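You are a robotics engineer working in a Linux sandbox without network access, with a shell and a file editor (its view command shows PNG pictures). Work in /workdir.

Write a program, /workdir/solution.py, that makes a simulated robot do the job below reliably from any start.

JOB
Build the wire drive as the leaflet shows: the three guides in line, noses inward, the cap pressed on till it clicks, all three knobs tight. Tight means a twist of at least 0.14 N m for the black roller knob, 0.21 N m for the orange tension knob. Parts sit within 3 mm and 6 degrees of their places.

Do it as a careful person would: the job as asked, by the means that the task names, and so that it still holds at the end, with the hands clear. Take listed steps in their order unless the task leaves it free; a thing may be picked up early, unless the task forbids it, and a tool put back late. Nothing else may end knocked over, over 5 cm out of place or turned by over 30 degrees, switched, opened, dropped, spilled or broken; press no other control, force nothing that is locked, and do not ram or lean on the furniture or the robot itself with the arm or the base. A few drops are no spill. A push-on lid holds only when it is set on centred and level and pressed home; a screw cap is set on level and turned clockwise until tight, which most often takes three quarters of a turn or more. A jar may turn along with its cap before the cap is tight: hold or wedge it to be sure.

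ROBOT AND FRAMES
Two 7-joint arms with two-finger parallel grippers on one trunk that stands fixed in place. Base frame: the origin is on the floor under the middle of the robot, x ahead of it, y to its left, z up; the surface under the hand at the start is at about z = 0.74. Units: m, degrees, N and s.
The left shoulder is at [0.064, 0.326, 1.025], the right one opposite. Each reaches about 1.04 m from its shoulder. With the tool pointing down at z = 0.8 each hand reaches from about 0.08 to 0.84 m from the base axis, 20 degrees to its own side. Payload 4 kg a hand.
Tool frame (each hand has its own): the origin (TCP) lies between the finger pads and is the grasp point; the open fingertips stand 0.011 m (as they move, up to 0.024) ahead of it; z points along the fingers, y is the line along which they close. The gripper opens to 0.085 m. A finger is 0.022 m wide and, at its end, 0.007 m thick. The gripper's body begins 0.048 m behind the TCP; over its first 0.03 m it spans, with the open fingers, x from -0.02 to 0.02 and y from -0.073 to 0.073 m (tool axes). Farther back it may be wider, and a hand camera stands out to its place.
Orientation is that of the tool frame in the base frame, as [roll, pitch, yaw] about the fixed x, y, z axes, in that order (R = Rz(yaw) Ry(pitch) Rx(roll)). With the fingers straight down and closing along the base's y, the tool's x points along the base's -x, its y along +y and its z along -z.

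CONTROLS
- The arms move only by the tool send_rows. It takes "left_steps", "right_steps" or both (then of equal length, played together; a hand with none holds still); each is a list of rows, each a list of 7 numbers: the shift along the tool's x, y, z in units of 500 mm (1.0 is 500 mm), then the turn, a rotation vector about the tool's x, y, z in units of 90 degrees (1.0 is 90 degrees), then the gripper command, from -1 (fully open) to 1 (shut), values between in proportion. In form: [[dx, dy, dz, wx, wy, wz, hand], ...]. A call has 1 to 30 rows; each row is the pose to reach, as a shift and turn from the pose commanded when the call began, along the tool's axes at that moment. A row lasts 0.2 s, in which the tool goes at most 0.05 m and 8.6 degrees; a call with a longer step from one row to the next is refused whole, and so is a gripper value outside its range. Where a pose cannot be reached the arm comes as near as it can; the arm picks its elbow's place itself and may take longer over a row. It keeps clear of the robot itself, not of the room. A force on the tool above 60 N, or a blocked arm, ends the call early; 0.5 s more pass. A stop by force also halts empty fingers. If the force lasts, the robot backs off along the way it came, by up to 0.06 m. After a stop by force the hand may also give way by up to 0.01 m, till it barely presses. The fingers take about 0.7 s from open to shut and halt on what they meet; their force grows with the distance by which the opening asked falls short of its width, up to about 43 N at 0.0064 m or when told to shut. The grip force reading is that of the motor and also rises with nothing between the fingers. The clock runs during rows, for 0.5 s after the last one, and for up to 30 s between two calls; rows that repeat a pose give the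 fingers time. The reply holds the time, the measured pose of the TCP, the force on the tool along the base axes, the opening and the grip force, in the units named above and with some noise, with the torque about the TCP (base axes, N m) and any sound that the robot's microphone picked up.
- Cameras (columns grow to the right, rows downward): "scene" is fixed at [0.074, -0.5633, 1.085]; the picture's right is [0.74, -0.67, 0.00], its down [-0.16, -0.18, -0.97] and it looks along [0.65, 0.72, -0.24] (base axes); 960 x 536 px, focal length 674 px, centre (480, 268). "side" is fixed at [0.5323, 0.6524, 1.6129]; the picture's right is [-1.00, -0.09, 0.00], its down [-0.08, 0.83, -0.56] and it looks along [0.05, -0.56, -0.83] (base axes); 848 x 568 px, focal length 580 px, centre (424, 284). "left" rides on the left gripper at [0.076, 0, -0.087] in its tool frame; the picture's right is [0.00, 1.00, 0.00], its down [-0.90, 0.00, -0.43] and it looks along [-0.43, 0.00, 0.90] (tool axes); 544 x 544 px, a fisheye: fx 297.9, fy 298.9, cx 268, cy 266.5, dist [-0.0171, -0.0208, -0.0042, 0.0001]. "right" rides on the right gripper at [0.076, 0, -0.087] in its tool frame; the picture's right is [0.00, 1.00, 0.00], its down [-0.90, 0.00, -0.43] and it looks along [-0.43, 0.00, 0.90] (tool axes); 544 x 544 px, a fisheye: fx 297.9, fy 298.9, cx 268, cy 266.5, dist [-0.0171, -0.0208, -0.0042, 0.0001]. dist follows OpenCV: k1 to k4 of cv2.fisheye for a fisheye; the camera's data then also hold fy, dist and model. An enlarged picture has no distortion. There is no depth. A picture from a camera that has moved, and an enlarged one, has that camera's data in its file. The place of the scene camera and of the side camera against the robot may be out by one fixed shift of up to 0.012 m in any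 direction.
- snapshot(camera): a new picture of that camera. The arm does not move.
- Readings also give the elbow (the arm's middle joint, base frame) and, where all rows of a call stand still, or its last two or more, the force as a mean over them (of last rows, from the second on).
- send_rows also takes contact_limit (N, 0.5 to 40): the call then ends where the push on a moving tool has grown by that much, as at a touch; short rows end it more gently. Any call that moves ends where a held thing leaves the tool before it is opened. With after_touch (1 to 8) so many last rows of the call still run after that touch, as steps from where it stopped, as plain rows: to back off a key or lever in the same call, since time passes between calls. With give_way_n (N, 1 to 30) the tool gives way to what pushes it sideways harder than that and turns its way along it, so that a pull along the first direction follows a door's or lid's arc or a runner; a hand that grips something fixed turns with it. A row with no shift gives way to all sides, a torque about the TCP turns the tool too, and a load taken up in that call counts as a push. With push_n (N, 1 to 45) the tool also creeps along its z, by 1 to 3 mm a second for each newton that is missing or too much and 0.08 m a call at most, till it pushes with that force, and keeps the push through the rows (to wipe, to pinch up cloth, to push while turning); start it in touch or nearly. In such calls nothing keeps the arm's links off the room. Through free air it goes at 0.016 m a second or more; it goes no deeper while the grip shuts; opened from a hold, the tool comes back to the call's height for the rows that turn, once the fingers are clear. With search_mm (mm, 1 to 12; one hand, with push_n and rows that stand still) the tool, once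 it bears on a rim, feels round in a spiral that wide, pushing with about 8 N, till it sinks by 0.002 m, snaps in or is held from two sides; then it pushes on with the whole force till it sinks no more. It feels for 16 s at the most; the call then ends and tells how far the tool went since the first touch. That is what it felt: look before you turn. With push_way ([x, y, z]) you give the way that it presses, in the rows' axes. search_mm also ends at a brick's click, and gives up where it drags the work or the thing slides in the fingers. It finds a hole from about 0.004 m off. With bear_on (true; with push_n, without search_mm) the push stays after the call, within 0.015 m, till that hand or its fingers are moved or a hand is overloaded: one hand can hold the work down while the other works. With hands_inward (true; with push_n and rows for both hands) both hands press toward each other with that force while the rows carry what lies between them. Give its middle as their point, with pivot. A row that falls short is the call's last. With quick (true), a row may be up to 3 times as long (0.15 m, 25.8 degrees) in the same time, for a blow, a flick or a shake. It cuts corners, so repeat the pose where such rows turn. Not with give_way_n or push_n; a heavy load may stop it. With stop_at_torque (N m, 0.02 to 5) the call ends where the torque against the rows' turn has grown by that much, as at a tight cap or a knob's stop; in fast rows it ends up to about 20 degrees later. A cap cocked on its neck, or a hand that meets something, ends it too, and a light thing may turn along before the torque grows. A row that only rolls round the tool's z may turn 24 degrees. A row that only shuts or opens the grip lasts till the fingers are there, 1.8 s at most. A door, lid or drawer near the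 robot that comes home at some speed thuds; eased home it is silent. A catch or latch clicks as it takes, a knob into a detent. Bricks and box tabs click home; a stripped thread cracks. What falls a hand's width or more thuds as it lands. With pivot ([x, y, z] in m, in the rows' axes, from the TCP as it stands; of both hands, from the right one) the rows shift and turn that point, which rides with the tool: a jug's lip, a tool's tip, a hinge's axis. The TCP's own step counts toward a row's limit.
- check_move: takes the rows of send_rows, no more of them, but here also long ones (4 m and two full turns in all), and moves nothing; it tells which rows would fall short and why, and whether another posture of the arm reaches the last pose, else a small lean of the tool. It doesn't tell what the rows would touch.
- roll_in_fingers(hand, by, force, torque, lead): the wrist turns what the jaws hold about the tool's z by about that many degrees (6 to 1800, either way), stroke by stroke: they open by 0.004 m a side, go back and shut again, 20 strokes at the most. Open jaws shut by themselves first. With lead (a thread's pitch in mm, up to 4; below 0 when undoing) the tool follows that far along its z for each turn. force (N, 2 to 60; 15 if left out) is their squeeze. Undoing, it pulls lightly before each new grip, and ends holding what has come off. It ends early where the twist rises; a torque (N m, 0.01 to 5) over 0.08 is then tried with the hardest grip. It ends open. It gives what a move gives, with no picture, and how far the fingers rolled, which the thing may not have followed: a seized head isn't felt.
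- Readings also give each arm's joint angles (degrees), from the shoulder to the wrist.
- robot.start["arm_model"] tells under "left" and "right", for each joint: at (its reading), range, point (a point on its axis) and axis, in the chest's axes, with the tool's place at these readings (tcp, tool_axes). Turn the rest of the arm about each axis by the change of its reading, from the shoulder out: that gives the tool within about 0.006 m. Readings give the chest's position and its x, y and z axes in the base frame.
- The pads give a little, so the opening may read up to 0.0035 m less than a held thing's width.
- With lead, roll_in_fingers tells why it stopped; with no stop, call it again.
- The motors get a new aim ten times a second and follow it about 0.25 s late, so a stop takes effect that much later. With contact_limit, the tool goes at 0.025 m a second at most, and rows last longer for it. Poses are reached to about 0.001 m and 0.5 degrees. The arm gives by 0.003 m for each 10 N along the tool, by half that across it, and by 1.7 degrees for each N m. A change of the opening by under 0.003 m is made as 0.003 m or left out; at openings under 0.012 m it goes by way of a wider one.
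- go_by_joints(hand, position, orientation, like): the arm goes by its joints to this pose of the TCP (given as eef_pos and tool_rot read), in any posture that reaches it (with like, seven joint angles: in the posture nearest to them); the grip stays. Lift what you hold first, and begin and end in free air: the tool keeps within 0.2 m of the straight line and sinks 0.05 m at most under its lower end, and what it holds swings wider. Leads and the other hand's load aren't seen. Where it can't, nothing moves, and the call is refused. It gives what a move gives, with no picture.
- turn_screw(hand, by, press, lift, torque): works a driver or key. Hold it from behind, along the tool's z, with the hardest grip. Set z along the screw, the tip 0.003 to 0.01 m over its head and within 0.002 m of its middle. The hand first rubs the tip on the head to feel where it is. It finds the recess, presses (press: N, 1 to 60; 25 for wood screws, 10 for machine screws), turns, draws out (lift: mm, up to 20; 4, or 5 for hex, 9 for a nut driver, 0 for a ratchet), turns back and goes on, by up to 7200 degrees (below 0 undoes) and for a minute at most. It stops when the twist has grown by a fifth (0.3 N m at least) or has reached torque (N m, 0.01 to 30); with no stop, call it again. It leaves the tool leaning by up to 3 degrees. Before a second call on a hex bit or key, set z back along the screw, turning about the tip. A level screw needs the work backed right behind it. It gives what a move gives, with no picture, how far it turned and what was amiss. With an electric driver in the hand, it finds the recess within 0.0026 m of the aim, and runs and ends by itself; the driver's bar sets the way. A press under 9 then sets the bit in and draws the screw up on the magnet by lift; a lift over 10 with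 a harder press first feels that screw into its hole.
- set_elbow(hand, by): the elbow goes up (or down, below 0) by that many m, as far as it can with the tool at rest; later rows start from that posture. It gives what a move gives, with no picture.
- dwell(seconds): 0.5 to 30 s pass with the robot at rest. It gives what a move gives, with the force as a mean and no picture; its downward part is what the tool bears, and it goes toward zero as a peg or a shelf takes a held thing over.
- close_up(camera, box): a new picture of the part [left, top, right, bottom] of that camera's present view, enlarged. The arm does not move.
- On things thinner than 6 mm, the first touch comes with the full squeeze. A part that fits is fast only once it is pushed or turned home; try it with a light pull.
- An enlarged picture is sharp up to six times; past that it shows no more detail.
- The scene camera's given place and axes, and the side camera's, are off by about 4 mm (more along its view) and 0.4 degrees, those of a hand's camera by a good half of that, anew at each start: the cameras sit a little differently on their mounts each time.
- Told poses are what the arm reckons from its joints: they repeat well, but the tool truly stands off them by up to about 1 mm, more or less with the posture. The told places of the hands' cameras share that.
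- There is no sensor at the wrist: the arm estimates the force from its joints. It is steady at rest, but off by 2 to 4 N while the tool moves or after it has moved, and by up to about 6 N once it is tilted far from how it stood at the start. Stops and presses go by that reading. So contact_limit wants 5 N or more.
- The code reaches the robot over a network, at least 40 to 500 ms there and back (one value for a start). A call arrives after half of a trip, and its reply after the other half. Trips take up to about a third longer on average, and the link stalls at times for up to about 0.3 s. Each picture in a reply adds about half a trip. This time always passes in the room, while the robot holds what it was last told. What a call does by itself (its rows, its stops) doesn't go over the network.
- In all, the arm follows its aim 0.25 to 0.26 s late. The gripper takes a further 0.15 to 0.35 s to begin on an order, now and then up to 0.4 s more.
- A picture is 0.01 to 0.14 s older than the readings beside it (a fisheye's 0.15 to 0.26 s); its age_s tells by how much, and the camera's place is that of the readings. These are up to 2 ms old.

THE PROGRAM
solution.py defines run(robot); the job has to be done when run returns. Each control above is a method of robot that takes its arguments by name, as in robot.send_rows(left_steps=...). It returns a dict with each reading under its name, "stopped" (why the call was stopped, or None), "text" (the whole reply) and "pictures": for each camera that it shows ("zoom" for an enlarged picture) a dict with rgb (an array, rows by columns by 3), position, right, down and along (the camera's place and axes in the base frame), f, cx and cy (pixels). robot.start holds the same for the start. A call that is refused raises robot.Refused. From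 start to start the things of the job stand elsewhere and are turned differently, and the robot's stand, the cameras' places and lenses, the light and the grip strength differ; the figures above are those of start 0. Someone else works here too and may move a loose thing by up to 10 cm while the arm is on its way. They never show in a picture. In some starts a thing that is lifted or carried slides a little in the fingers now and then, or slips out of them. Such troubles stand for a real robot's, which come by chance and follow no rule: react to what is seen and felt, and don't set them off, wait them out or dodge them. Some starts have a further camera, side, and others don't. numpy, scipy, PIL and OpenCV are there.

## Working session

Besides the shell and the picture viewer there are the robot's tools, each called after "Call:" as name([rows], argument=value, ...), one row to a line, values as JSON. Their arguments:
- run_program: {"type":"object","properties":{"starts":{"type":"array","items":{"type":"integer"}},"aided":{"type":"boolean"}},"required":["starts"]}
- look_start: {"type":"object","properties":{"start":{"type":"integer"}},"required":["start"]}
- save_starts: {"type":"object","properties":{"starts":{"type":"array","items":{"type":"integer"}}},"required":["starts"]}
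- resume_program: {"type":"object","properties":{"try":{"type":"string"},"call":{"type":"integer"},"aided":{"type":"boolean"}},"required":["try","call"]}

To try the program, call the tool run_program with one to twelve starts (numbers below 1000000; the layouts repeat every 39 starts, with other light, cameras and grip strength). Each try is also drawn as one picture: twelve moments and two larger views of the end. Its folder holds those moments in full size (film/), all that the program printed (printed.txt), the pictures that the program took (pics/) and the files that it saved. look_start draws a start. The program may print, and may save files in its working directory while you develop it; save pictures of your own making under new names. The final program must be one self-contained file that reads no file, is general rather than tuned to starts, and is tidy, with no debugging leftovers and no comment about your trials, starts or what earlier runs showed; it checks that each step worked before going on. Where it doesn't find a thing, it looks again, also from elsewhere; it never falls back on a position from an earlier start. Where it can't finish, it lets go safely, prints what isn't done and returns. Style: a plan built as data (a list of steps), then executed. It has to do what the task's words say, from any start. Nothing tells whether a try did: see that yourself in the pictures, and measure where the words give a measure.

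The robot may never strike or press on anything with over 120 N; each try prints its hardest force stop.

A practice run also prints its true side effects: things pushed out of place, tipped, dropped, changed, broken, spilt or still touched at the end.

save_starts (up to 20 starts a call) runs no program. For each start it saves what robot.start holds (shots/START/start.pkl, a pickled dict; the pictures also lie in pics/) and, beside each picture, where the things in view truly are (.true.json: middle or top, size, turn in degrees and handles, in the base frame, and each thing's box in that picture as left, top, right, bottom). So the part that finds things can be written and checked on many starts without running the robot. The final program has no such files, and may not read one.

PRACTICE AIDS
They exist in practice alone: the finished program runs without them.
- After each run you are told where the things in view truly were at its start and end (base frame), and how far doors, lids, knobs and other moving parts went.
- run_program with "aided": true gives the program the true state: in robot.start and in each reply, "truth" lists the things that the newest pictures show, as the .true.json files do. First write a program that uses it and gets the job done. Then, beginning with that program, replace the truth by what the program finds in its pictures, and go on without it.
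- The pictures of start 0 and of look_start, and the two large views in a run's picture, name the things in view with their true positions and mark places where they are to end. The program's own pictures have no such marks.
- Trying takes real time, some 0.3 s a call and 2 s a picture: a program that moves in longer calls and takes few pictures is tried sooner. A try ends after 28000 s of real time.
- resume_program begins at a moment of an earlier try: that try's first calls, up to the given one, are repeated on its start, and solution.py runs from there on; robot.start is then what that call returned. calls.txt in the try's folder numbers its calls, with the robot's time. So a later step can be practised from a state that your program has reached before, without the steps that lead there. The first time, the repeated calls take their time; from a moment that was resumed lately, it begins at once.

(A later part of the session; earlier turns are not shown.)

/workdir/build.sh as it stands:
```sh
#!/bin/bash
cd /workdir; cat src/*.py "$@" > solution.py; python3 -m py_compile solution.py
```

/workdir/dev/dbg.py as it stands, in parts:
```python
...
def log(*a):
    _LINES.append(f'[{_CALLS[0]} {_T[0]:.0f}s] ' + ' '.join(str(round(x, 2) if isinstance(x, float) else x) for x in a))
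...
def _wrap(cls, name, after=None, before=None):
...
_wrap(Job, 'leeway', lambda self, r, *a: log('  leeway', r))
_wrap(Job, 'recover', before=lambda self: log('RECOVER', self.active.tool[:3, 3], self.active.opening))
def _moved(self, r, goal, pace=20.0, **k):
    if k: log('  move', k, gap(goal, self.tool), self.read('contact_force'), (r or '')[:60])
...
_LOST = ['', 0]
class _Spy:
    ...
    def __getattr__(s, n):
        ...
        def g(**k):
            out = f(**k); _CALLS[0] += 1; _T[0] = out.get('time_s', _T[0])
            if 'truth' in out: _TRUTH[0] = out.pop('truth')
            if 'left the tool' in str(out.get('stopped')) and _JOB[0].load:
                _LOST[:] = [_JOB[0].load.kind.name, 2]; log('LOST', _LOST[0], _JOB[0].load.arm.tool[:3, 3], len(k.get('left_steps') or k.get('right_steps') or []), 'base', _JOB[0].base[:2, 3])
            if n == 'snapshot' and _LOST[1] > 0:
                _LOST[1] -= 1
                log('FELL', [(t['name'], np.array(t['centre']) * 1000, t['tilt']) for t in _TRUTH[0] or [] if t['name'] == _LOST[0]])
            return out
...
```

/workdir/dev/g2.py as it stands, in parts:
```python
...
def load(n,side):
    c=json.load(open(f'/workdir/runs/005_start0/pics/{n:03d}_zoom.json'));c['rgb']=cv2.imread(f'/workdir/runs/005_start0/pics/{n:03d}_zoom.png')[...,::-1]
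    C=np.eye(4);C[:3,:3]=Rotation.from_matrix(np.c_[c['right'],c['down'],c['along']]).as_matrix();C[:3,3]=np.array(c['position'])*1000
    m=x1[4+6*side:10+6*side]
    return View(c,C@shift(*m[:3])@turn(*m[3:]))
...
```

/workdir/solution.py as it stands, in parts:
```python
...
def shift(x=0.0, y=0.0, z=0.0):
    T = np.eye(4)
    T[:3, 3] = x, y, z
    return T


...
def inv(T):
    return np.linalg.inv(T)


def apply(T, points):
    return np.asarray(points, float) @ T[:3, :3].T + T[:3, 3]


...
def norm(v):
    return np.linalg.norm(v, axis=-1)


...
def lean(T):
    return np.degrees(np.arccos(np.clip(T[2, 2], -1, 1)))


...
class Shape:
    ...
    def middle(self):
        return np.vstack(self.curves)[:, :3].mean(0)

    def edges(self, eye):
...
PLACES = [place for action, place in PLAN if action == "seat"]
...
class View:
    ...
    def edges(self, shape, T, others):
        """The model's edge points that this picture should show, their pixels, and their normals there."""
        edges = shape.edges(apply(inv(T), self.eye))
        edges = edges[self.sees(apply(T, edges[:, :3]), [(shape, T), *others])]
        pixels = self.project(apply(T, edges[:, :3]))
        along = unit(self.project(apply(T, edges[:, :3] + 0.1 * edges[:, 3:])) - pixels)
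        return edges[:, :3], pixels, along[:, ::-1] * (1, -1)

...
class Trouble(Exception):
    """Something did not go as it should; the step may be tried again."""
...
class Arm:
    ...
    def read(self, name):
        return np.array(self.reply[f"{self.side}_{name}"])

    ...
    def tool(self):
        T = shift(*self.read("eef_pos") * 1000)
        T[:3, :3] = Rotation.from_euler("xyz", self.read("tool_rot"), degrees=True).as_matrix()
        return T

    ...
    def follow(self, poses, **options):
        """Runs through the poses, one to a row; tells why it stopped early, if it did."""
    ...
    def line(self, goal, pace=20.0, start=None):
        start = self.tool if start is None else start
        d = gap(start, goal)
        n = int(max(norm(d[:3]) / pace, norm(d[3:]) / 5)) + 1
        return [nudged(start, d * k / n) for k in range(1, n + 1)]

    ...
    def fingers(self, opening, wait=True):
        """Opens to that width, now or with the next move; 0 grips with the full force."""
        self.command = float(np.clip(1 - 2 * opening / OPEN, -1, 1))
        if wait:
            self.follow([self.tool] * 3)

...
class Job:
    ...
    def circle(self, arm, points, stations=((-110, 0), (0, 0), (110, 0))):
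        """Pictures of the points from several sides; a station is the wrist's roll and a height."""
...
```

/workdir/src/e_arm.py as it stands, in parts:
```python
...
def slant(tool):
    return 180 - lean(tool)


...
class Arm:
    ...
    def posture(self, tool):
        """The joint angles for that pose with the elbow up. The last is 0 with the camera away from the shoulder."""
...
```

```bash
cd /workdir && cat dev/ed.py && cat dev/u2.py && cat dev/s1.py && cat dev/lib.py
```

```text
def edit(p, *pairs):
    p='/workdir/src/'+p; s=open(p).read()
    for a,b in pairs:
        assert s.count(a)==1, (p, a, s.count(a))
        s=s.replace(a,b)
    open(p,'w').write(s)
def between(p, a, b, new):
    p='/workdir/src/'+p; s=open(p).read()
    i=s.index(a); j=s.index(b, i) if b else len(s)
    open(p,'w').write(s[:i]+new+s[j:])


import pickle
def run(robot):
    last = [None]
    class Spy:
        start, Refused = robot.start, robot.Refused
        def __getattr__(s, n):
            def g(**k):
                out = getattr(robot, n)(**k)
                if 'truth' in out: last[0] = out['truth']
                return out
            return g
    job = Job(Spy())
    seed = int(abs(robot.start['left_eef_pos'][0]) * 1e4 + robot.start['pictures']['left']['rgb'].sum())
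    rng = np.random.default_rng(seed)
    job.persist("survey", job.survey)
    k = {666: 0, 590: 3, 594: 5, 645: 7, 426: 9, 529: 11, 551: 13, 624: 1}
    k = k[min(k, key=lambda x: abs(x - job.base[0, 3] ) + 100 * (x == 590) * (job.base[1, 3] > 80) + 100 * (x == 594) * (job.base[1, 3] < 80))]
    for action, place in [s for s in PLAN if s[0] == 'seat'][:k]:
        job.persist(action, job.seat, place)
    rest = PLACES[k:]
    on_base = set(range(min(3, len(rest)))) if k else {0, 1}
    for i, place in enumerate(rest):
        kind = place.kind
        try:
            if i in on_base:
                spot = job.base @ shift(*(rng.uniform(-1, 1, 2) * (50, 35)), HOVER) @ turn(z=rng.uniform(0, 360)); tip = rng.uniform(0, 15)
            else:
                spot = job.free_spot(replace(kind, radius=40)) @ shift(z=rng.uniform(50, 90)); tip = rng.uniform(50, 115)
            rs = [(p, job.route(kind, p, [spot @ turn(z=a) for a in range(0, 360, 30)])) for p in job.loose(kind)]
            part, route = min(rs, key=lambda r: r[1].cost)
            if route.arm is None: continue
            arm = route.arm
            job.take(part, route)
            job.carry(shift(z=60 * (i not in on_base)) @ route.put)
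            az = np.radians(arm.azimuth(arm.tool))
            up = arm.tool
            arm.move(nudged(up, [0, 0, 0, tip * np.sin(az), -tip * np.cos(az), 0]))
            arm.fingers(OPEN); job.load = None
            arm.move(shift(z=30) @ up)
            job.scan(spot[:2, 3]) if False else arm.travel(arm.drawn_in(arm.upright([*spot[:2, 3], HIGH], 0) @ shift(x=-76), 15), 950)
            arm.snapshot()
            known = [p.pose[:2, 3] for p in job.parts] + [(job.base @ p.seat)[:2, 3] for p in job.seated]
            ts = [t for t in last[0] if t['name'] == kind.name and all(norm(np.array(t['centre'][:2]) * 1000 - q) > 11 for q in [p.pose[:2, 3] for p in job.parts if p.kind is kind] + [(job.base @ p.seat)[:2, 3] for p in job.seated if p.kind is kind])]
            if not ts: print(kind.name, 'gone'); continue
            t = min(ts, key=lambda t: norm(np.array(t['centre'][:2]) * 1000 - spot[:2, 3])); c = np.array(t['centre']) * 1000
            base = c[2] > 800
            pts = around(job.base, 90, 0, 30) if base else around(shift(*c[:2] + rng.uniform(-10, 10, 2), TABLE), 35 + kind.radius, 0, 30)
            views = list(job.circle(job.arm_for(pts.mean(0)), pts))
            t = min([u for u in last[0] if u['name'] == kind.name] + [t], key=lambda u: norm(np.array(u['centre']) * 1000 - c))
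            pickle.dump(dict(kind=kind.name, truth=t, views=[(v.picture, v.tool, job.active.mount) for v in views], pts=pts, base=job.base, seated=k,
                             parts=[(p.kind.name, p.pose) for p in job.parts]), open(f'stray_{i:02d}.pkl', 'wb'))
            print(kind.name[-11:], 'B' if base else 'T', t['tilt'], end='; ')
            if not base:
                job.bench.bare &= norm(GRID - c[:2]) > 70
        except Trouble as t:
            print(kind.name, t); job.load = None; job.free_hand()
exec(open('/workdir/dev/lib.py').read())
cv2.setNumThreads(1)
KN = {k.name: k for k in KINDS}
def case(f):
    d = pickle.load(open(f,'rb'))
    views = [View(p, t, m, 85) for p, t, m in d['views']]
    others = [(BASE, d['base'])] + [(p.kind.shape, d['base'] @ p.seat) for p in PLACES[:d['seated']]] + [(KN[n].shape, T) for n, T in d['parts']]
    c = np.array(d['truth']['centre']) * 1000
    if c[2] > 800: region = np.r_[c[:2] + (12, -15), 818 + 30]
    else: m = d['pts'].mean(0); region = np.r_[m[:2], TABLE + 10]
    return d, views, others, region, c
ALL = []; _s = polished
def polished(*a):
    ALL.append(_s(*a)); return ALL[-1]
def one(f):
    d, views, others, region, c = case(f); kind = KN[d['kind']]; t0 = time.time()
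    ALL.clear(); s = find_fallen(views, kind, region, others)
    ce = lambda T: apply(T, kind.centre)
    far = max([r.score for r in ALL if norm(ce(r.pose) - ce(s.pose)) > 15], default=0)
    oth = max([r.score for r in ALL if norm(ce(r.pose) - ce(s.pose)) < 15 and (abs if kind.reversible else float)(r.pose[:3,2] @ s.pose[:3,2]) < 0.8], default=0)
    tag = f[14:-4].replace('017_start','').replace('/stray','')
    if s.pose is None: return f"{tag} {d['kind']} none"
    tile([overlay(v, [(kind.plain, s.pose, others)]) for v in views], 3, f'/tmp/s_{tag}.jpg')
    return f"{tag} {d['kind'][-13:]} {'B' if c[2]>800 else 'T'} score {s.score:.2f} far {far:.2f} other {oth:.2f} tilt {lean(s.pose):.0f}/{d['truth']['tilt']} err {apply(s.pose, kind.centre) - c} {time.time()-t0:.0f}s"
if __name__ == '__main__':
    from multiprocessing import Pool
    fs = sorted(glob.glob('/workdir/runs/017_*/stray_*.pkl'))
    if sys.argv[1:] == ['T']: fs = [f for f in fs if 0.7 < pickle.load(open(f,'rb'))['truth']['centre'][2] < 0.8]
    elif len(sys.argv) > 1: fs = [f for f in fs if f[14:-4].replace('017_start','').replace('/stray','') in sys.argv[1:]]
    for r in Pool(2).imap(one, fs): print(r, flush=True)
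import glob, pickle, sys, time, json
exec(''.join(open(f).read() for f in sorted(glob.glob('/workdir/src/*.py'))))
np.set_printoptions(precision=2, suppress=True, linewidth=200)
class Fake:
    def __init__(s, n): s.start = pickle.load(open(f'/workdir/shots/{n}/start.pkl', 'rb'))
TRUTH = pickle.load(open('/workdir/truth0.pkl', 'rb'))
def true_pose(t):
    c = np.array(t['centre']) * 1000; R = turn(z=t['yaw'])
    if 'base' in t['name']: return shift(c[0], c[1], 818) @ R @ shift(y=-2.4)
    off = {'blue inlet guide': (-9.6, 0), 'brass outlet guide': (-9.6, 0), 'red pressure bridge': (0, -16.5)}.get(t['name'], (0, 0))
    return shift(c[0], c[1], 740) @ R @ shift(*off)
def tile(ims, n, path, size=None):
    if size: ims = [cv2.resize(i, (size, size), interpolation=cv2.INTER_AREA) for i in ims]
    ims = list(ims)
    while len(ims) % n: ims.append(ims[0] * 0)
    cv2.imwrite(path, np.vstack([np.hstack(ims[i:i + n]) for i in range(0, len(ims), n)])[..., ::-1])
import os, re
from PIL import Image
def pic_files(run):
    calls = [l.split() for l in open(f'/workdir/runs/{run}/calls.txt')]
    nums = [int(c[0]) for c in calls if c[3] in ('snapshot', 'close_up')]
    files = sorted((f for f in os.listdir(f'/workdir/runs/{run}/pics') if f.endswith('.png') and not f.startswith('000')), key=lambda f: int(f.split('_')[0]))
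    return dict(zip(nums, files))
_M = {}
def run_view(run, call, opening=30, cal=None):
    n = int(run.split('start')[1]) % 39
    if n not in _M: _M[n] = Arm(Fake(n), 'left', [])
    f = f'/workdir/runs/{run}/pics/' + pic_files(run)[call]
    p = json.load(open(f[:-4] + '.json')); p['rgb'] = np.array(Image.open(f).convert('RGB'))
    m = _M[n].told_mount
    return View(p, camera_pose(p) @ inv(m), m if cal is None else nudged(m, cal), opening)
def overlay(v, items, gamma=0.7):
    im = np.ascontiguousarray((255 * (v.picture['rgb'] / 255.) ** gamma).astype(np.uint8))
    for shape, T, others in items:
        for u in v.edges(shape, T, others)[1]:
            cv2.circle(im, tuple(np.round(u * 16).astype(int)), 16, (255, 0, 255), -1, cv2.LINE_AA, 4)
    return im
def ray_at(v, z, px=None):
    p = v.picture; px = v.size / 2 if px is None else px
    d = v.camera[:3, :3] @ np.array([(px[0] - p['cx']) / p['f'], (px[1] - p['cy']) / p['f'], 1])
    return v.eye + d * (z - v.eye[2]) / d[2]
```

```bash
cd /workdir && python3 - <<'EOF'
s=open('dev/dbg.py').read()
s=s.replace("""_wrap(Job, 'recover', before=lambda self: log('RECOVER', self.active.tool[:3, 3], self.active.opening))
""","""_wrap(Job, 'free_hand', before=lambda self: log('FREE HAND', self.active.tool[:3, 3], self.active.opening, self.load and self.load.kind.name))
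_KNOWN = {}
def _true_of(kind):
    return [(np.round(c), t) for (n, _), (c, t, when) in _KNOWN.items() if n == kind.name and when >= _CALLS[0] - 80]
_find_fallen = find_fallen
def find_fallen(views, kind, middle, others, hints):
    t = time.process_time()
    r = _find_fallen(views, kind, middle, others, hints)
    if r.score > 0:
        ims = []
        for v in views:
            im = np.ascontiguousarray((255 * (v.picture['rgb'] / 255.) ** 0.7).astype(np.uint8))
            for u in v.edges(kind.plain, r.pose, others)[1]:
                cv2.circle(im, tuple(np.round(u * 16).astype(int)), 12, (255, 0, 255), -1, cv2.LINE_AA, 4)
            ims.append(cv2.resize(im, (480, 480)))
        name = f"f{_CALLS[0]:04d}_{int(middle[0])}_{int(middle[1])}"
        cv2.imwrite(name + '.jpg', np.hstack(ims)[..., ::-1], [cv2.IMWRITE_JPEG_QUALITY, 80])
        log('  fallen?', kind.name, middle, float(r.score), 'lean', float(lean(r.pose)), apply(r.pose, kind.centre), name, round(time.process_time() - t), 's')
    return r
def _examined(self, r, kind, middles, hints):
    log('EXAMINED', kind.name, len(middles), float(r.score), 'lean', float(lean(r.pose)), apply(r.pose, kind.centre), 'TRUE', _true_of(kind))
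    pickle.dump(dict(kind=kind.name, middles=middles, hints=hints, views=[[(v.picture, v.tool, self.active.mount) for v in vs] for vs in _CIRC], true=_true_of(kind),
                     base=self.base, seated=[PLACES.index(p) for p in self.seated], parts=[(p.kind.name, p.pose) for p in self.parts]), open(f'ex_{_CALLS[0]:04d}.pkl', 'wb'))
_CIRC = []
_circle = Job.circle
def _circ(self, *a):
    _CIRC.clear()
    for vs in _circle(self, *a):
        _CIRC.append(vs); yield vs
Job.circle = _circ
_wrap(Job, 'examine', _examined)
_wrap(Job, 'hunt', lambda self, r, kind: log('HUNTED', kind.name, float(lean(r)), apply(r, kind.centre), 'TRUE', _true_of(kind)), lambda self, kind: log('HUNT', kind.name, self.doubts))
_wrap(Job, 'rescue_route', lambda self, r, kind, pose, play: log('RESCUE', kind.name, play, float(r.cost), *((r.arm.side, r.hold.grip, r.hold.tilt, 'slants', float(slant(r.take)), float(slant(r.put)), r.arm.posture(r.take), r.arm.posture(r.put), 'to lean', float(lean(r.put @ inv(r.hold.tool)))) if r.arm else ())))
_wrap(Job, 'grasp', lambda self, r, arm, hold, *a: log('  grasped', arm.opening, hold.grip.width))
_wrap(Job, 'gather', lambda self, r: None)
""")
s=s.replace("""            if 'truth' in out: _TRUTH[0] = out.pop('truth')
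""","""            if 'truth' in out:
                _TRUTH[0] = out.pop('truth')
                for t in _TRUTH[0]:
                    c = np.array(t.get('centre', (0, 0, 0))) * 1000
                    for key in [key for key, v in _KNOWN.items() if key[0] == t['name'] and norm(v[0] - c) < 8]: del _KNOWN[key]
                    _KNOWN[t['name'], tuple(c)] = c, t.get('tilt'), _CALLS[0]
""")
open('dev/dbg.py','w').write(s)
EOF
cat > dev/inject.py <<'EOF'


# ---- injected drops (development only)
_RNG = [None]; _DROPS = set()
_carry = Job.carry
def _carry_and_drop(self, tool):
    if _RNG[0] is None:
        _RNG[0] = np.random.default_rng(int(self.arms[0].lens['rgb'].sum()))
        _DROPS.update(int(i) for i in _RNG[0].choice(len(PLACES), N_DROPS, replace=False))
        log('WILL DROP', [PLACES[i].kind.name for i in sorted(_DROPS)])
    n = len(self.seated)
    if n in _DROPS and sys._getframe(1).f_code.co_name == 'insert':
        _DROPS.discard(n)
        arm, kind, _, held = self.load
        start = arm.tool
        share = _RNG[0].choice([0.0, _RNG[0].uniform(0, 1), _RNG[0].uniform(0.6, 1), 1.0])
        goal = tool.copy()
        goal[:2, 3] = start[:2, 3] + share * (tool[:2, 3] - start[:2, 3])
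        _carry(self, goal)
        log('INJECT', kind.name, float(share), arm.tool[:3, 3], 'base', self.base[:2, 3])
        command = arm.command
        arm.fingers(arm.opening + 6, wait=False)
        Arm.follow(arm, arm.line(shift(*_RNG[0].uniform(-25, 25, 2)) @ arm.tool, 8))
        arm.fingers(0)
        _LOST[:] = [kind.name, 2]
        raise Trouble('injected drop')
    return _carry(self, tool)
Job.carry = _carry_and_drop
N_DROPS = 3
EOF
./build.sh dev/dbg.py dev/inject.py && python3 -c "
import solution" && echo ok
```

```text
ok
```

Call:
run_program(starts=[0,2,5,8,10,14], aided=true)

```text
start 0: the program ran to its end; ended at 1860 s after 945 calls; force stops 0; side effects: none; picture: runs/019_start0/film.png
truly, at the start (base frame, m): wire drive base middle [0.666, -0.014, 0.798], turned -94.0 degrees; brass pinion middle [0.51, 0.032, 0.745], turned -146.0 degrees; white centre guide middle [0.775, 0.318, 0.755], turned 168.0 degrees; black drive gear middle [0.541, 0.387, 0.751], turned 64.0 degrees; grooved feed roller middle [0.693, 0.194, 0.746], turned -167.0 degrees; geared pressure roller middle [0.526, -0.102, 0.751], turned 46.0 degrees; black drive gear middle [0.795, 0.182, 0.751], turned 169.0 degrees; grooved feed roller middle [0.893, 0.295, 0.746], turned 134.0 degrees; geared pressure roller middle [0.84, -0.114, 0.751], turned -112.0 degrees; blue inlet guide middle [0.501, 0.085, 0.756], turned 28.0 degrees; brass outlet guide middle [0.452, 0.139, 0.756], turned 155.0 degrees; red pressure bridge middle [0.603, 0.158, 0.75], turned 50.0 degrees; yellow shaft cap middle [0.728, 0.335, 0.748], turned -28.0 degrees; black roller knob middle [0.558, 0.271, 0.751], turned 37.0 degrees; black roller knob middle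 [0.695, 0.464, 0.751], turned 161.0 degrees; orange tension knob middle [0.521, -0.233, 0.757], turned -10.0 degrees
truly, at the end (base frame, m): wire drive base middle [0.667, -0.014, 0.798], turned -94.0 degrees; brass pinion middle [0.628, -0.011, 0.823], turned -146.0 degrees; white centre guide middle [0.664, -0.014, 0.833], turned 87.0 degrees; black drive gear middle [0.646, 0.017, 0.829], turned 40.0 degrees; grooved feed roller middle [0.647, 0.017, 0.834], turned -150.0 degrees; geared pressure roller middle [0.687, 0.014, 0.829], turned 77.0 degrees; black drive gear middle [0.642, -0.042, 0.829], turned 140.0 degrees; grooved feed roller middle [0.642, -0.042, 0.834], turned -129.0 degrees; geared pressure roller middle [0.682, -0.045, 0.829], turned 5.0 degrees; blue inlet guide middle [0.669, 0.048, 0.834], turned -95.0 degrees; brass outlet guide middle [0.659, -0.076, 0.834], turned 86.0 degrees; red pressure bridge middle [0.701, -0.017, 0.851], turned -95.0 degrees; yellow shaft cap middle [0.628, -0.011, 0.837], turned -61.0 degrees; black roller knob middle [0.647, 0.017, 0.852], turned -138.0 degrees; black roller knob middle [0.642, -0.043, 0.852], turned 45.0 degrees; orange tension knob middle [0.716, -0.018, 0.866], turned 52.0 degrees
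[191] seat the black drive gear: it is not where it was
[332] seat the grooved feed roller: injected drop
[401] seat the black roller knob: injected drop
[681] seat the red pressure bridge: injected drop
[770] seat the red pressure bridge: it is not in line
[945] The wire drive is built.
real 1402 cpu 203

start 2: the program ran to its end; ended at 1715 s after 878 calls; force stops 0; side effects: none; picture: runs/019_start2/film.png
truly, at the start (base frame, m): wire drive base middle [0.594, 0.091, 0.798], turned 77.0 degrees; brass pinion middle [0.571, 0.241, 0.745], turned 169.0 degrees; white centre guide middle [0.416, 0.127, 0.755], turned 93.0 degrees; black drive gear middle [0.418, 0.493, 0.751], turned 57.0 degrees; grooved feed roller middle [0.454, 0.408, 0.746], turned -130.0 degrees; geared pressure roller middle [0.605, -0.259, 0.751], turned -75.0 degrees; black drive gear middle [0.545, 0.4, 0.751], turned 53.0 degrees; grooved feed roller middle [0.748, 0.181, 0.746], turned 101.0 degrees; geared pressure roller middle [0.608, -0.074, 0.751], turned 143.0 degrees; blue inlet guide middle [0.603, -0.187, 0.756], turned -68.0 degrees; brass outlet guide middle [0.808, -0.189, 0.756], turned -28.0 degrees; red pressure bridge middle [0.424, 0.047, 0.75], turned -20.0 degrees; yellow shaft cap middle [0.416, 0.266, 0.748], turned -135.0 degrees; black roller knob middle [0.5, 0.479, 0.751], turned 80.0 degrees; black roller knob middle [0.718, 0.53, 0.751], turned 170.0 degrees; orange tension knob middle [0.71, -0.106, 0.757], turned -153.0 degrees
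truly, at the end (base frame, m): wire drive base middle [0.593, 0.091, 0.798], turned 77.0 degrees; brass pinion middle [0.631, 0.083, 0.823], turned 155.0 degrees; white centre guide middle [0.596, 0.091, 0.833], turned 78.0 degrees; black drive gear middle [0.622, 0.115, 0.829], turned -4.0 degrees; grooved feed roller middle [0.622, 0.115, 0.834], turned 176.0 degrees; geared pressure roller middle [0.569, 0.066, 0.829], turned 5.0 degrees; black drive gear middle [0.608, 0.057, 0.829], turned 112.0 degrees; grooved feed roller middle [0.609, 0.057, 0.834], turned 127.0 degrees; geared pressure roller middle [0.584, 0.124, 0.829], turned -48.0 degrees; blue inlet guide middle [0.581, 0.03, 0.834], turned 77.0 degrees; brass outlet guide middle [0.61, 0.151, 0.834], turned -104.0 degrees; red pressure bridge middle [0.56, 0.099, 0.851], turned 76.0 degrees; yellow shaft cap middle [0.631, 0.082, 0.836], turned -158.0 degrees; black roller knob middle [0.608, 0.057, 0.852], turned 32.0 degrees; black roller knob middle [0.622, 0.115, 0.852], turned -99.0 degrees; orange tension knob middle [0.545, 0.103, 0.866], turned -87.0 degrees
[216] seat the black drive gear: injected drop
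[297] seat the black drive gear: the left hand fell short on its way
[299] seat the black drive gear: the left hand fell short on its way
[423] seat the grooved feed roller: the left hand was stopped in row 4 (left hand): the held thing left the tool; the commanded pose is now the measured one
[592] seat the geared pressure roller: injected drop
[690] seat the blue inlet guide: injected drop
[787] seat the red pressure bridge: the left hand does not get to its pose
[878] The wire drive is built.
real 1238 cpu 188

start 5: the program ran to its end; ended at 1484 s after 860 calls; force stops 0; side effects: none; picture: runs/019_start5/film.png
truly, at the start (base frame, m): wire drive base middle [0.598, 0.136, 0.798], turned 93.0 degrees; brass pinion middle [0.548, 0.453, 0.745], turned 173.0 degrees; white centre guide middle [0.597, 0.541, 0.755], turned 143.0 degrees; black drive gear middle [0.471, 0.151, 0.751], turned 126.0 degrees; grooved feed roller middle [0.433, 0.428, 0.746], turned 13.0 degrees; geared pressure roller middle [0.376, -0.165, 0.751], turned -171.0 degrees; black drive gear middle [0.502, 0.371, 0.751], turned -88.0 degrees; grooved feed roller middle [0.606, 0.34, 0.746], turned -175.0 degrees; geared pressure roller middle [0.544, -0.027, 0.751], turned 68.0 degrees; blue inlet guide middle [0.442, 0.043, 0.756], turned -17.0 degrees; brass outlet guide middle [0.4, 0.158, 0.756], turned 121.0 degrees; red pressure bridge middle [0.553, -0.14, 0.75], turned -6.0 degrees; yellow shaft cap middle [0.454, 0.301, 0.748], turned 120.0 degrees; black roller knob middle [0.723, 0.337, 0.751], turned 48.0 degrees; black roller knob middle [0.707, 0.173, 0.751], turned 138.0 degrees; orange tension knob middle [0.403, -0.063, 0.757], turned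 -163.0 degrees
truly, at the end (base frame, m): wire drive base middle [0.6, 0.135, 0.798], turned 94.0 degrees; brass pinion middle [0.638, 0.138, 0.823], turned 158.0 degrees; white centre guide middle [0.602, 0.135, 0.833], turned 93.0 degrees; black drive gear middle [0.62, 0.167, 0.829], turned -176.0 degrees; grooved feed roller middle [0.62, 0.167, 0.834], turned -63.0 degrees; geared pressure roller middle [0.58, 0.164, 0.829], turned 22.0 degrees; black drive gear middle [0.625, 0.107, 0.829], turned -112.0 degrees; grooved feed roller middle [0.625, 0.107, 0.834], turned -160.0 degrees; geared pressure roller middle [0.585, 0.104, 0.829], turned -4.0 degrees; blue inlet guide middle [0.607, 0.073, 0.834], turned 95.0 degrees; brass outlet guide middle [0.548, 0.165, 0.751], turned -56.0 degrees; red pressure bridge middle [0.553, -0.14, 0.75], turned -6.0 degrees; yellow shaft cap middle [0.638, 0.138, 0.837], turned 105.0 degrees; black roller knob middle [0.625, 0.107, 0.852], turned -127.0 degrees; black roller knob middle [0.62, 0.167, 0.852], turned 6.0 degrees; orange tension knob middle [0.403, -0.063, 0.757], turned -163.0 degrees
[355] seat the black roller knob: the left hand fell short on its way
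[476] seat the geared pressure roller: injected drop
[565] seat the brass outlet guide: injected drop
[855] Stopped: the brass outlet guide is not to be seen.
[860] Not done: seat the brass outlet guide, seat the red pressure bridge, seat the orange tension knob, screw the orange tension knob.
real 1117 cpu 218

start 8: the program ran to its end; ended at 2831 s after 1377 calls; force stops 0; side effects: none; picture: runs/019_start8/film.png
truly, at the start (base frame, m): wire drive base middle [0.566, 0.041, 0.798], turned 158.0 degrees; brass pinion middle [0.483, 0.388, 0.745], turned -148.0 degrees; white centre guide middle [0.438, 0.293, 0.755], turned -1.0 degrees; black drive gear middle [0.734, 0.149, 0.751], turned -164.0 degrees; grooved feed roller middle [0.634, 0.469, 0.746], turned -117.0 degrees; geared pressure roller middle [0.509, -0.102, 0.751], turned -68.0 degrees; black drive gear middle [0.714, 0.366, 0.751], turned -52.0 degrees; grooved feed roller middle [0.648, 0.218, 0.746], turned 34.0 degrees; geared pressure roller middle [0.573, -0.205, 0.751], turned 86.0 degrees; blue inlet guide middle [0.514, -0.32, 0.756], turned -45.0 degrees; brass outlet guide middle [0.714, -0.203, 0.756], turned 83.0 degrees; red pressure bridge middle [0.726, 0.066, 0.75], turned -87.0 degrees; yellow shaft cap middle [0.819, 0.422, 0.748], turned 8.0 degrees; black roller knob middle [0.491, 0.439, 0.751], turned -96.0 degrees; black roller knob middle [0.841, 0.32, 0.751], turned -37.0 degrees; orange tension knob middle [0.717, -0.073, 0.757], turned 48.0 degrees
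truly, at the end (base frame, m): wire drive base middle [0.566, 0.041, 0.798], turned 158.0 degrees; brass pinion middle [0.58, 0.076, 0.823], turned -151.0 degrees; white centre guide middle [0.567, 0.043, 0.833], turned -20.0 degrees; black drive gear middle [0.546, 0.073, 0.829], turned 5.0 degrees; grooved feed roller middle [0.546, 0.073, 0.834], turned 161.0 degrees; geared pressure roller middle [0.587, 0.013, 0.829], turned -76.0 degrees; black drive gear middle [0.602, 0.05, 0.829], turned -76.0 degrees; grooved feed roller middle [0.601, 0.05, 0.834], turned 132.0 degrees; geared pressure roller middle [0.531, 0.036, 0.829], turned -115.0 degrees; blue inlet guide middle [0.625, 0.019, 0.834], turned 158.0 degrees; brass outlet guide middle [0.509, 0.066, 0.834], turned -22.0 degrees; red pressure bridge middle [0.553, 0.009, 0.851], turned 158.0 degrees; yellow shaft cap middle [0.58, 0.077, 0.837], turned -39.0 degrees; black roller knob middle [0.602, 0.05, 0.852], turned -65.0 degrees; black roller knob middle [0.546, 0.073, 0.852], turned -65.0 degrees; orange tension knob middle [0.547, -0.005, 0.866], turned 173.0 degrees
[167] seat the yellow shaft cap: the left hand does not get to its pose
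[285] seat the black drive gear: injected drop
[685] seat the black drive gear: it is not where it was
[718] seat the black drive gear: it is not where it was
[964] seat the geared pressure roller: the left hand fell short on its way
[1007] seat the geared pressure roller: the right hand was stopped in row 4 (right hand): the held thing left the tool; the commanded pose is now the measured one
[1096] seat the brass outlet guide: injected drop
[1222] seat the brass outlet guide: the right hand was stopped in row 4 (right hand): the held thing left the tool; the commanded pose is now the measured one
[1377] The wire drive is built.
real 2150 cpu 709

start 10: the program ran to its end; ended at 1982 s after 978 calls; force stops 0; side effects: none; picture: runs/019_start10/film.png
truly, at the start (base frame, m): wire drive base middle [0.55, 0.089, 0.798], turned 171.0 degrees; brass pinion middle [0.766, 0.174, 0.745], turned -79.0 degrees; white centre guide middle [0.614, 0.472, 0.755], turned -31.0 degrees; black drive gear middle [0.529, 0.342, 0.751], turned -22.0 degrees; grooved feed roller middle [0.54, 0.478, 0.746], turned 158.0 degrees; geared pressure roller middle [0.728, -0.158, 0.751], turned -136.0 degrees; black drive gear middle [0.641, 0.397, 0.751], turned 90.0 degrees; grooved feed roller middle [0.488, 0.233, 0.746], turned -64.0 degrees; geared pressure roller middle [0.755, -0.311, 0.751], turned 92.0 degrees; blue inlet guide middle [0.528, -0.047, 0.756], turned 94.0 degrees; brass outlet guide middle [0.534, -0.119, 0.756], turned 134.0 degrees; red pressure bridge middle [0.558, -0.26, 0.75], turned 31.0 degrees; yellow shaft cap middle [0.609, 0.233, 0.748], turned -145.0 degrees; black roller knob middle [0.684, 0.476, 0.751], turned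 128.0 degrees; black roller knob middle [0.726, 0.343, 0.751], turned -53.0 degrees; orange tension knob middle [0.601, -0.074, 0.757], turned -114.0 degrees
truly, at the end (base frame, m): wire drive base middle [0.551, 0.089, 0.798], turned 171.0 degrees; brass pinion middle [0.557, 0.126, 0.823], turned -124.0 degrees; white centre guide middle [0.551, 0.091, 0.833], turned 172.0 degrees; black drive gear middle [0.524, 0.115, 0.829], turned 34.0 degrees; grooved feed roller middle [0.584, 0.106, 0.834], turned -92.0 degrees; geared pressure roller middle [0.519, 0.076, 0.829], turned -144.0 degrees; black drive gear middle [0.584, 0.106, 0.829], turned -27.0 degrees; grooved feed roller middle [0.524, 0.115, 0.834], turned -137.0 degrees; geared pressure roller middle [0.578, 0.066, 0.829], turned 99.0 degrees; blue inlet guide middle [0.613, 0.081, 0.834], turned 171.0 degrees; brass outlet guide middle [0.49, 0.101, 0.834], turned -9.0 degrees; red pressure bridge middle [0.546, 0.055, 0.851], turned 171.0 degrees; yellow shaft cap middle [0.557, 0.127, 0.836], turned -152.0 degrees; black roller knob middle [0.584, 0.106, 0.852], turned 37.0 degrees; black roller knob middle [0.525, 0.115, 0.852], turned 41.0 degrees; orange tension knob middle [0.543, 0.04, 0.866], turned -143.0 degrees
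[156] seat the white centre guide: it is not in line
[229] seat the black drive gear: the left hand was stopped in row 4 (left hand): the held thing left the tool; the commanded pose is now the measured one
[291] seat the black drive gear: injected drop
[344] seat the grooved feed roller: it is not where it was
[432] seat the black roller knob: injected drop
[595] seat the black roller knob: the right hand fell short on its way
[599] seat the black roller knob: the right hand fell short on its way
[731] seat the geared pressure roller: the left hand fell short on its way
[839] seat the brass outlet guide: the right hand was stopped in row 11 (right hand): the held thing left the tool; the commanded pose is now the measured one
[978] The wire drive is built.
real 1344 cpu 265

start 14: the program ran to its end; ended at 369 s after 155 calls; force stops 0; side effects: none; picture: runs/019_start14/film.png
truly, at the start (base frame, m): wire drive base middle [0.572, 0.1, 0.798], turned -90.0 degrees; brass pinion middle [0.35, 0.115, 0.745], turned 69.0 degrees; white centre guide middle [0.663, 0.43, 0.755], turned -29.0 degrees; black drive gear middle [0.459, 0.192, 0.751], turned -34.0 degrees; grooved feed roller middle [0.491, 0.316, 0.746], turned -32.0 degrees; geared pressure roller middle [0.546, -0.069, 0.751], turned -170.0 degrees; black drive gear middle [0.424, 0.534, 0.751], turned 16.0 degrees; grooved feed roller middle [0.726, 0.034, 0.746], turned 149.0 degrees; geared pressure roller middle [0.435, 0.001, 0.751], turned -70.0 degrees; blue inlet guide middle [0.473, -0.175, 0.756], turned 139.0 degrees; brass outlet guide middle [0.454, -0.345, 0.756], turned -121.0 degrees; red pressure bridge middle [0.674, -0.056, 0.75], turned -98.0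 degrees; yellow shaft cap middle [0.437, 0.123, 0.748], turned 84.0 degrees; black roller knob middle [0.461, 0.381, 0.751], turned -81.0 degrees; black roller knob middle [0.698, 0.14, 0.751], turned 73.0 degrees; orange tension knob middle [0.598, -0.23, 0.757], turned 124.0 degrees
truly, at the end (base frame, m): wire drive base middle [0.572, 0.1, 0.798], turned -90.0 degrees; brass pinion middle [0.49, 0.11, 0.745], turned 88.0 degrees; white centre guide middle [0.663, 0.43, 0.755], turned -29.0 degrees; black drive gear middle [0.459, 0.192, 0.751], turned -34.0 degrees; grooved feed roller middle [0.491, 0.316, 0.746], turned -32.0 degrees; geared pressure roller middle [0.546, -0.069, 0.751], turned -170.0 degrees; black drive gear middle [0.424, 0.534, 0.751], turned 16.0 degrees; grooved feed roller middle [0.726, 0.034, 0.746], turned 149.0 degrees; geared pressure roller middle [0.435, 0.001, 0.751], turned -70.0 degrees; blue inlet guide middle [0.473, -0.175, 0.756], turned 139.0 degrees; brass outlet guide middle [0.454, -0.345, 0.756], turned -121.0 degrees; red pressure bridge middle [0.674, -0.056, 0.75], turned -98.0 degrees; yellow shaft cap middle [0.437, 0.123, 0.748], turned 84.0 degrees; black roller knob middle [0.461, 0.381, 0.751], turned -81.0 degrees; black roller knob middle [0.698, 0.14, 0.751], turned 73.0 degrees; orange tension knob middle [0.598, -0.23, 0.757], turned 124.0 degrees
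[118] seat the brass pinion: injected drop
[139] seat the brass pinion: no hand can bring it to its seat
[140] seat the brass pinion: no hand can bring it to its seat
[141] seat the brass pinion: no hand can bring it to its seat
[142] seat the brass pinion: no hand can bring it to its seat
[143] seat the brass pinion: no hand can bring it to its seat
[144] seat the brass pinion: no hand can bring it to its seat
[145] seat the brass pinion: no hand can bring it to its seat
[146] seat the brass pinion: no hand can bring it to its seat
[147] seat the brass pinion: no hand can bring it to its seat
[148] seat the brass pinion: no hand can bring it to its seat
[149] seat the brass pinion: no hand can bring it to its seat
[149] Stopped: seat the brass pinion has failed too often.
[155] Not done: seat the brass pinion, seat the white centre guide, seat the yellow shaft cap, press the yellow shaft cap, seat the black drive gear, seat the black drive gear, seat the grooved feed roller, seat the grooved feed roller, seat the black roller knob, screw the black roller knob, seat the black roller knob, screw the black roller knob, seat the geared pressure roller, seat the geared pressure roller, seat the blue inlet guide, seat the brass outlet guide, seat the red pressure bridge, seat the orange tension knob, screw the orange tension knob.
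real 362 cpu 153
```

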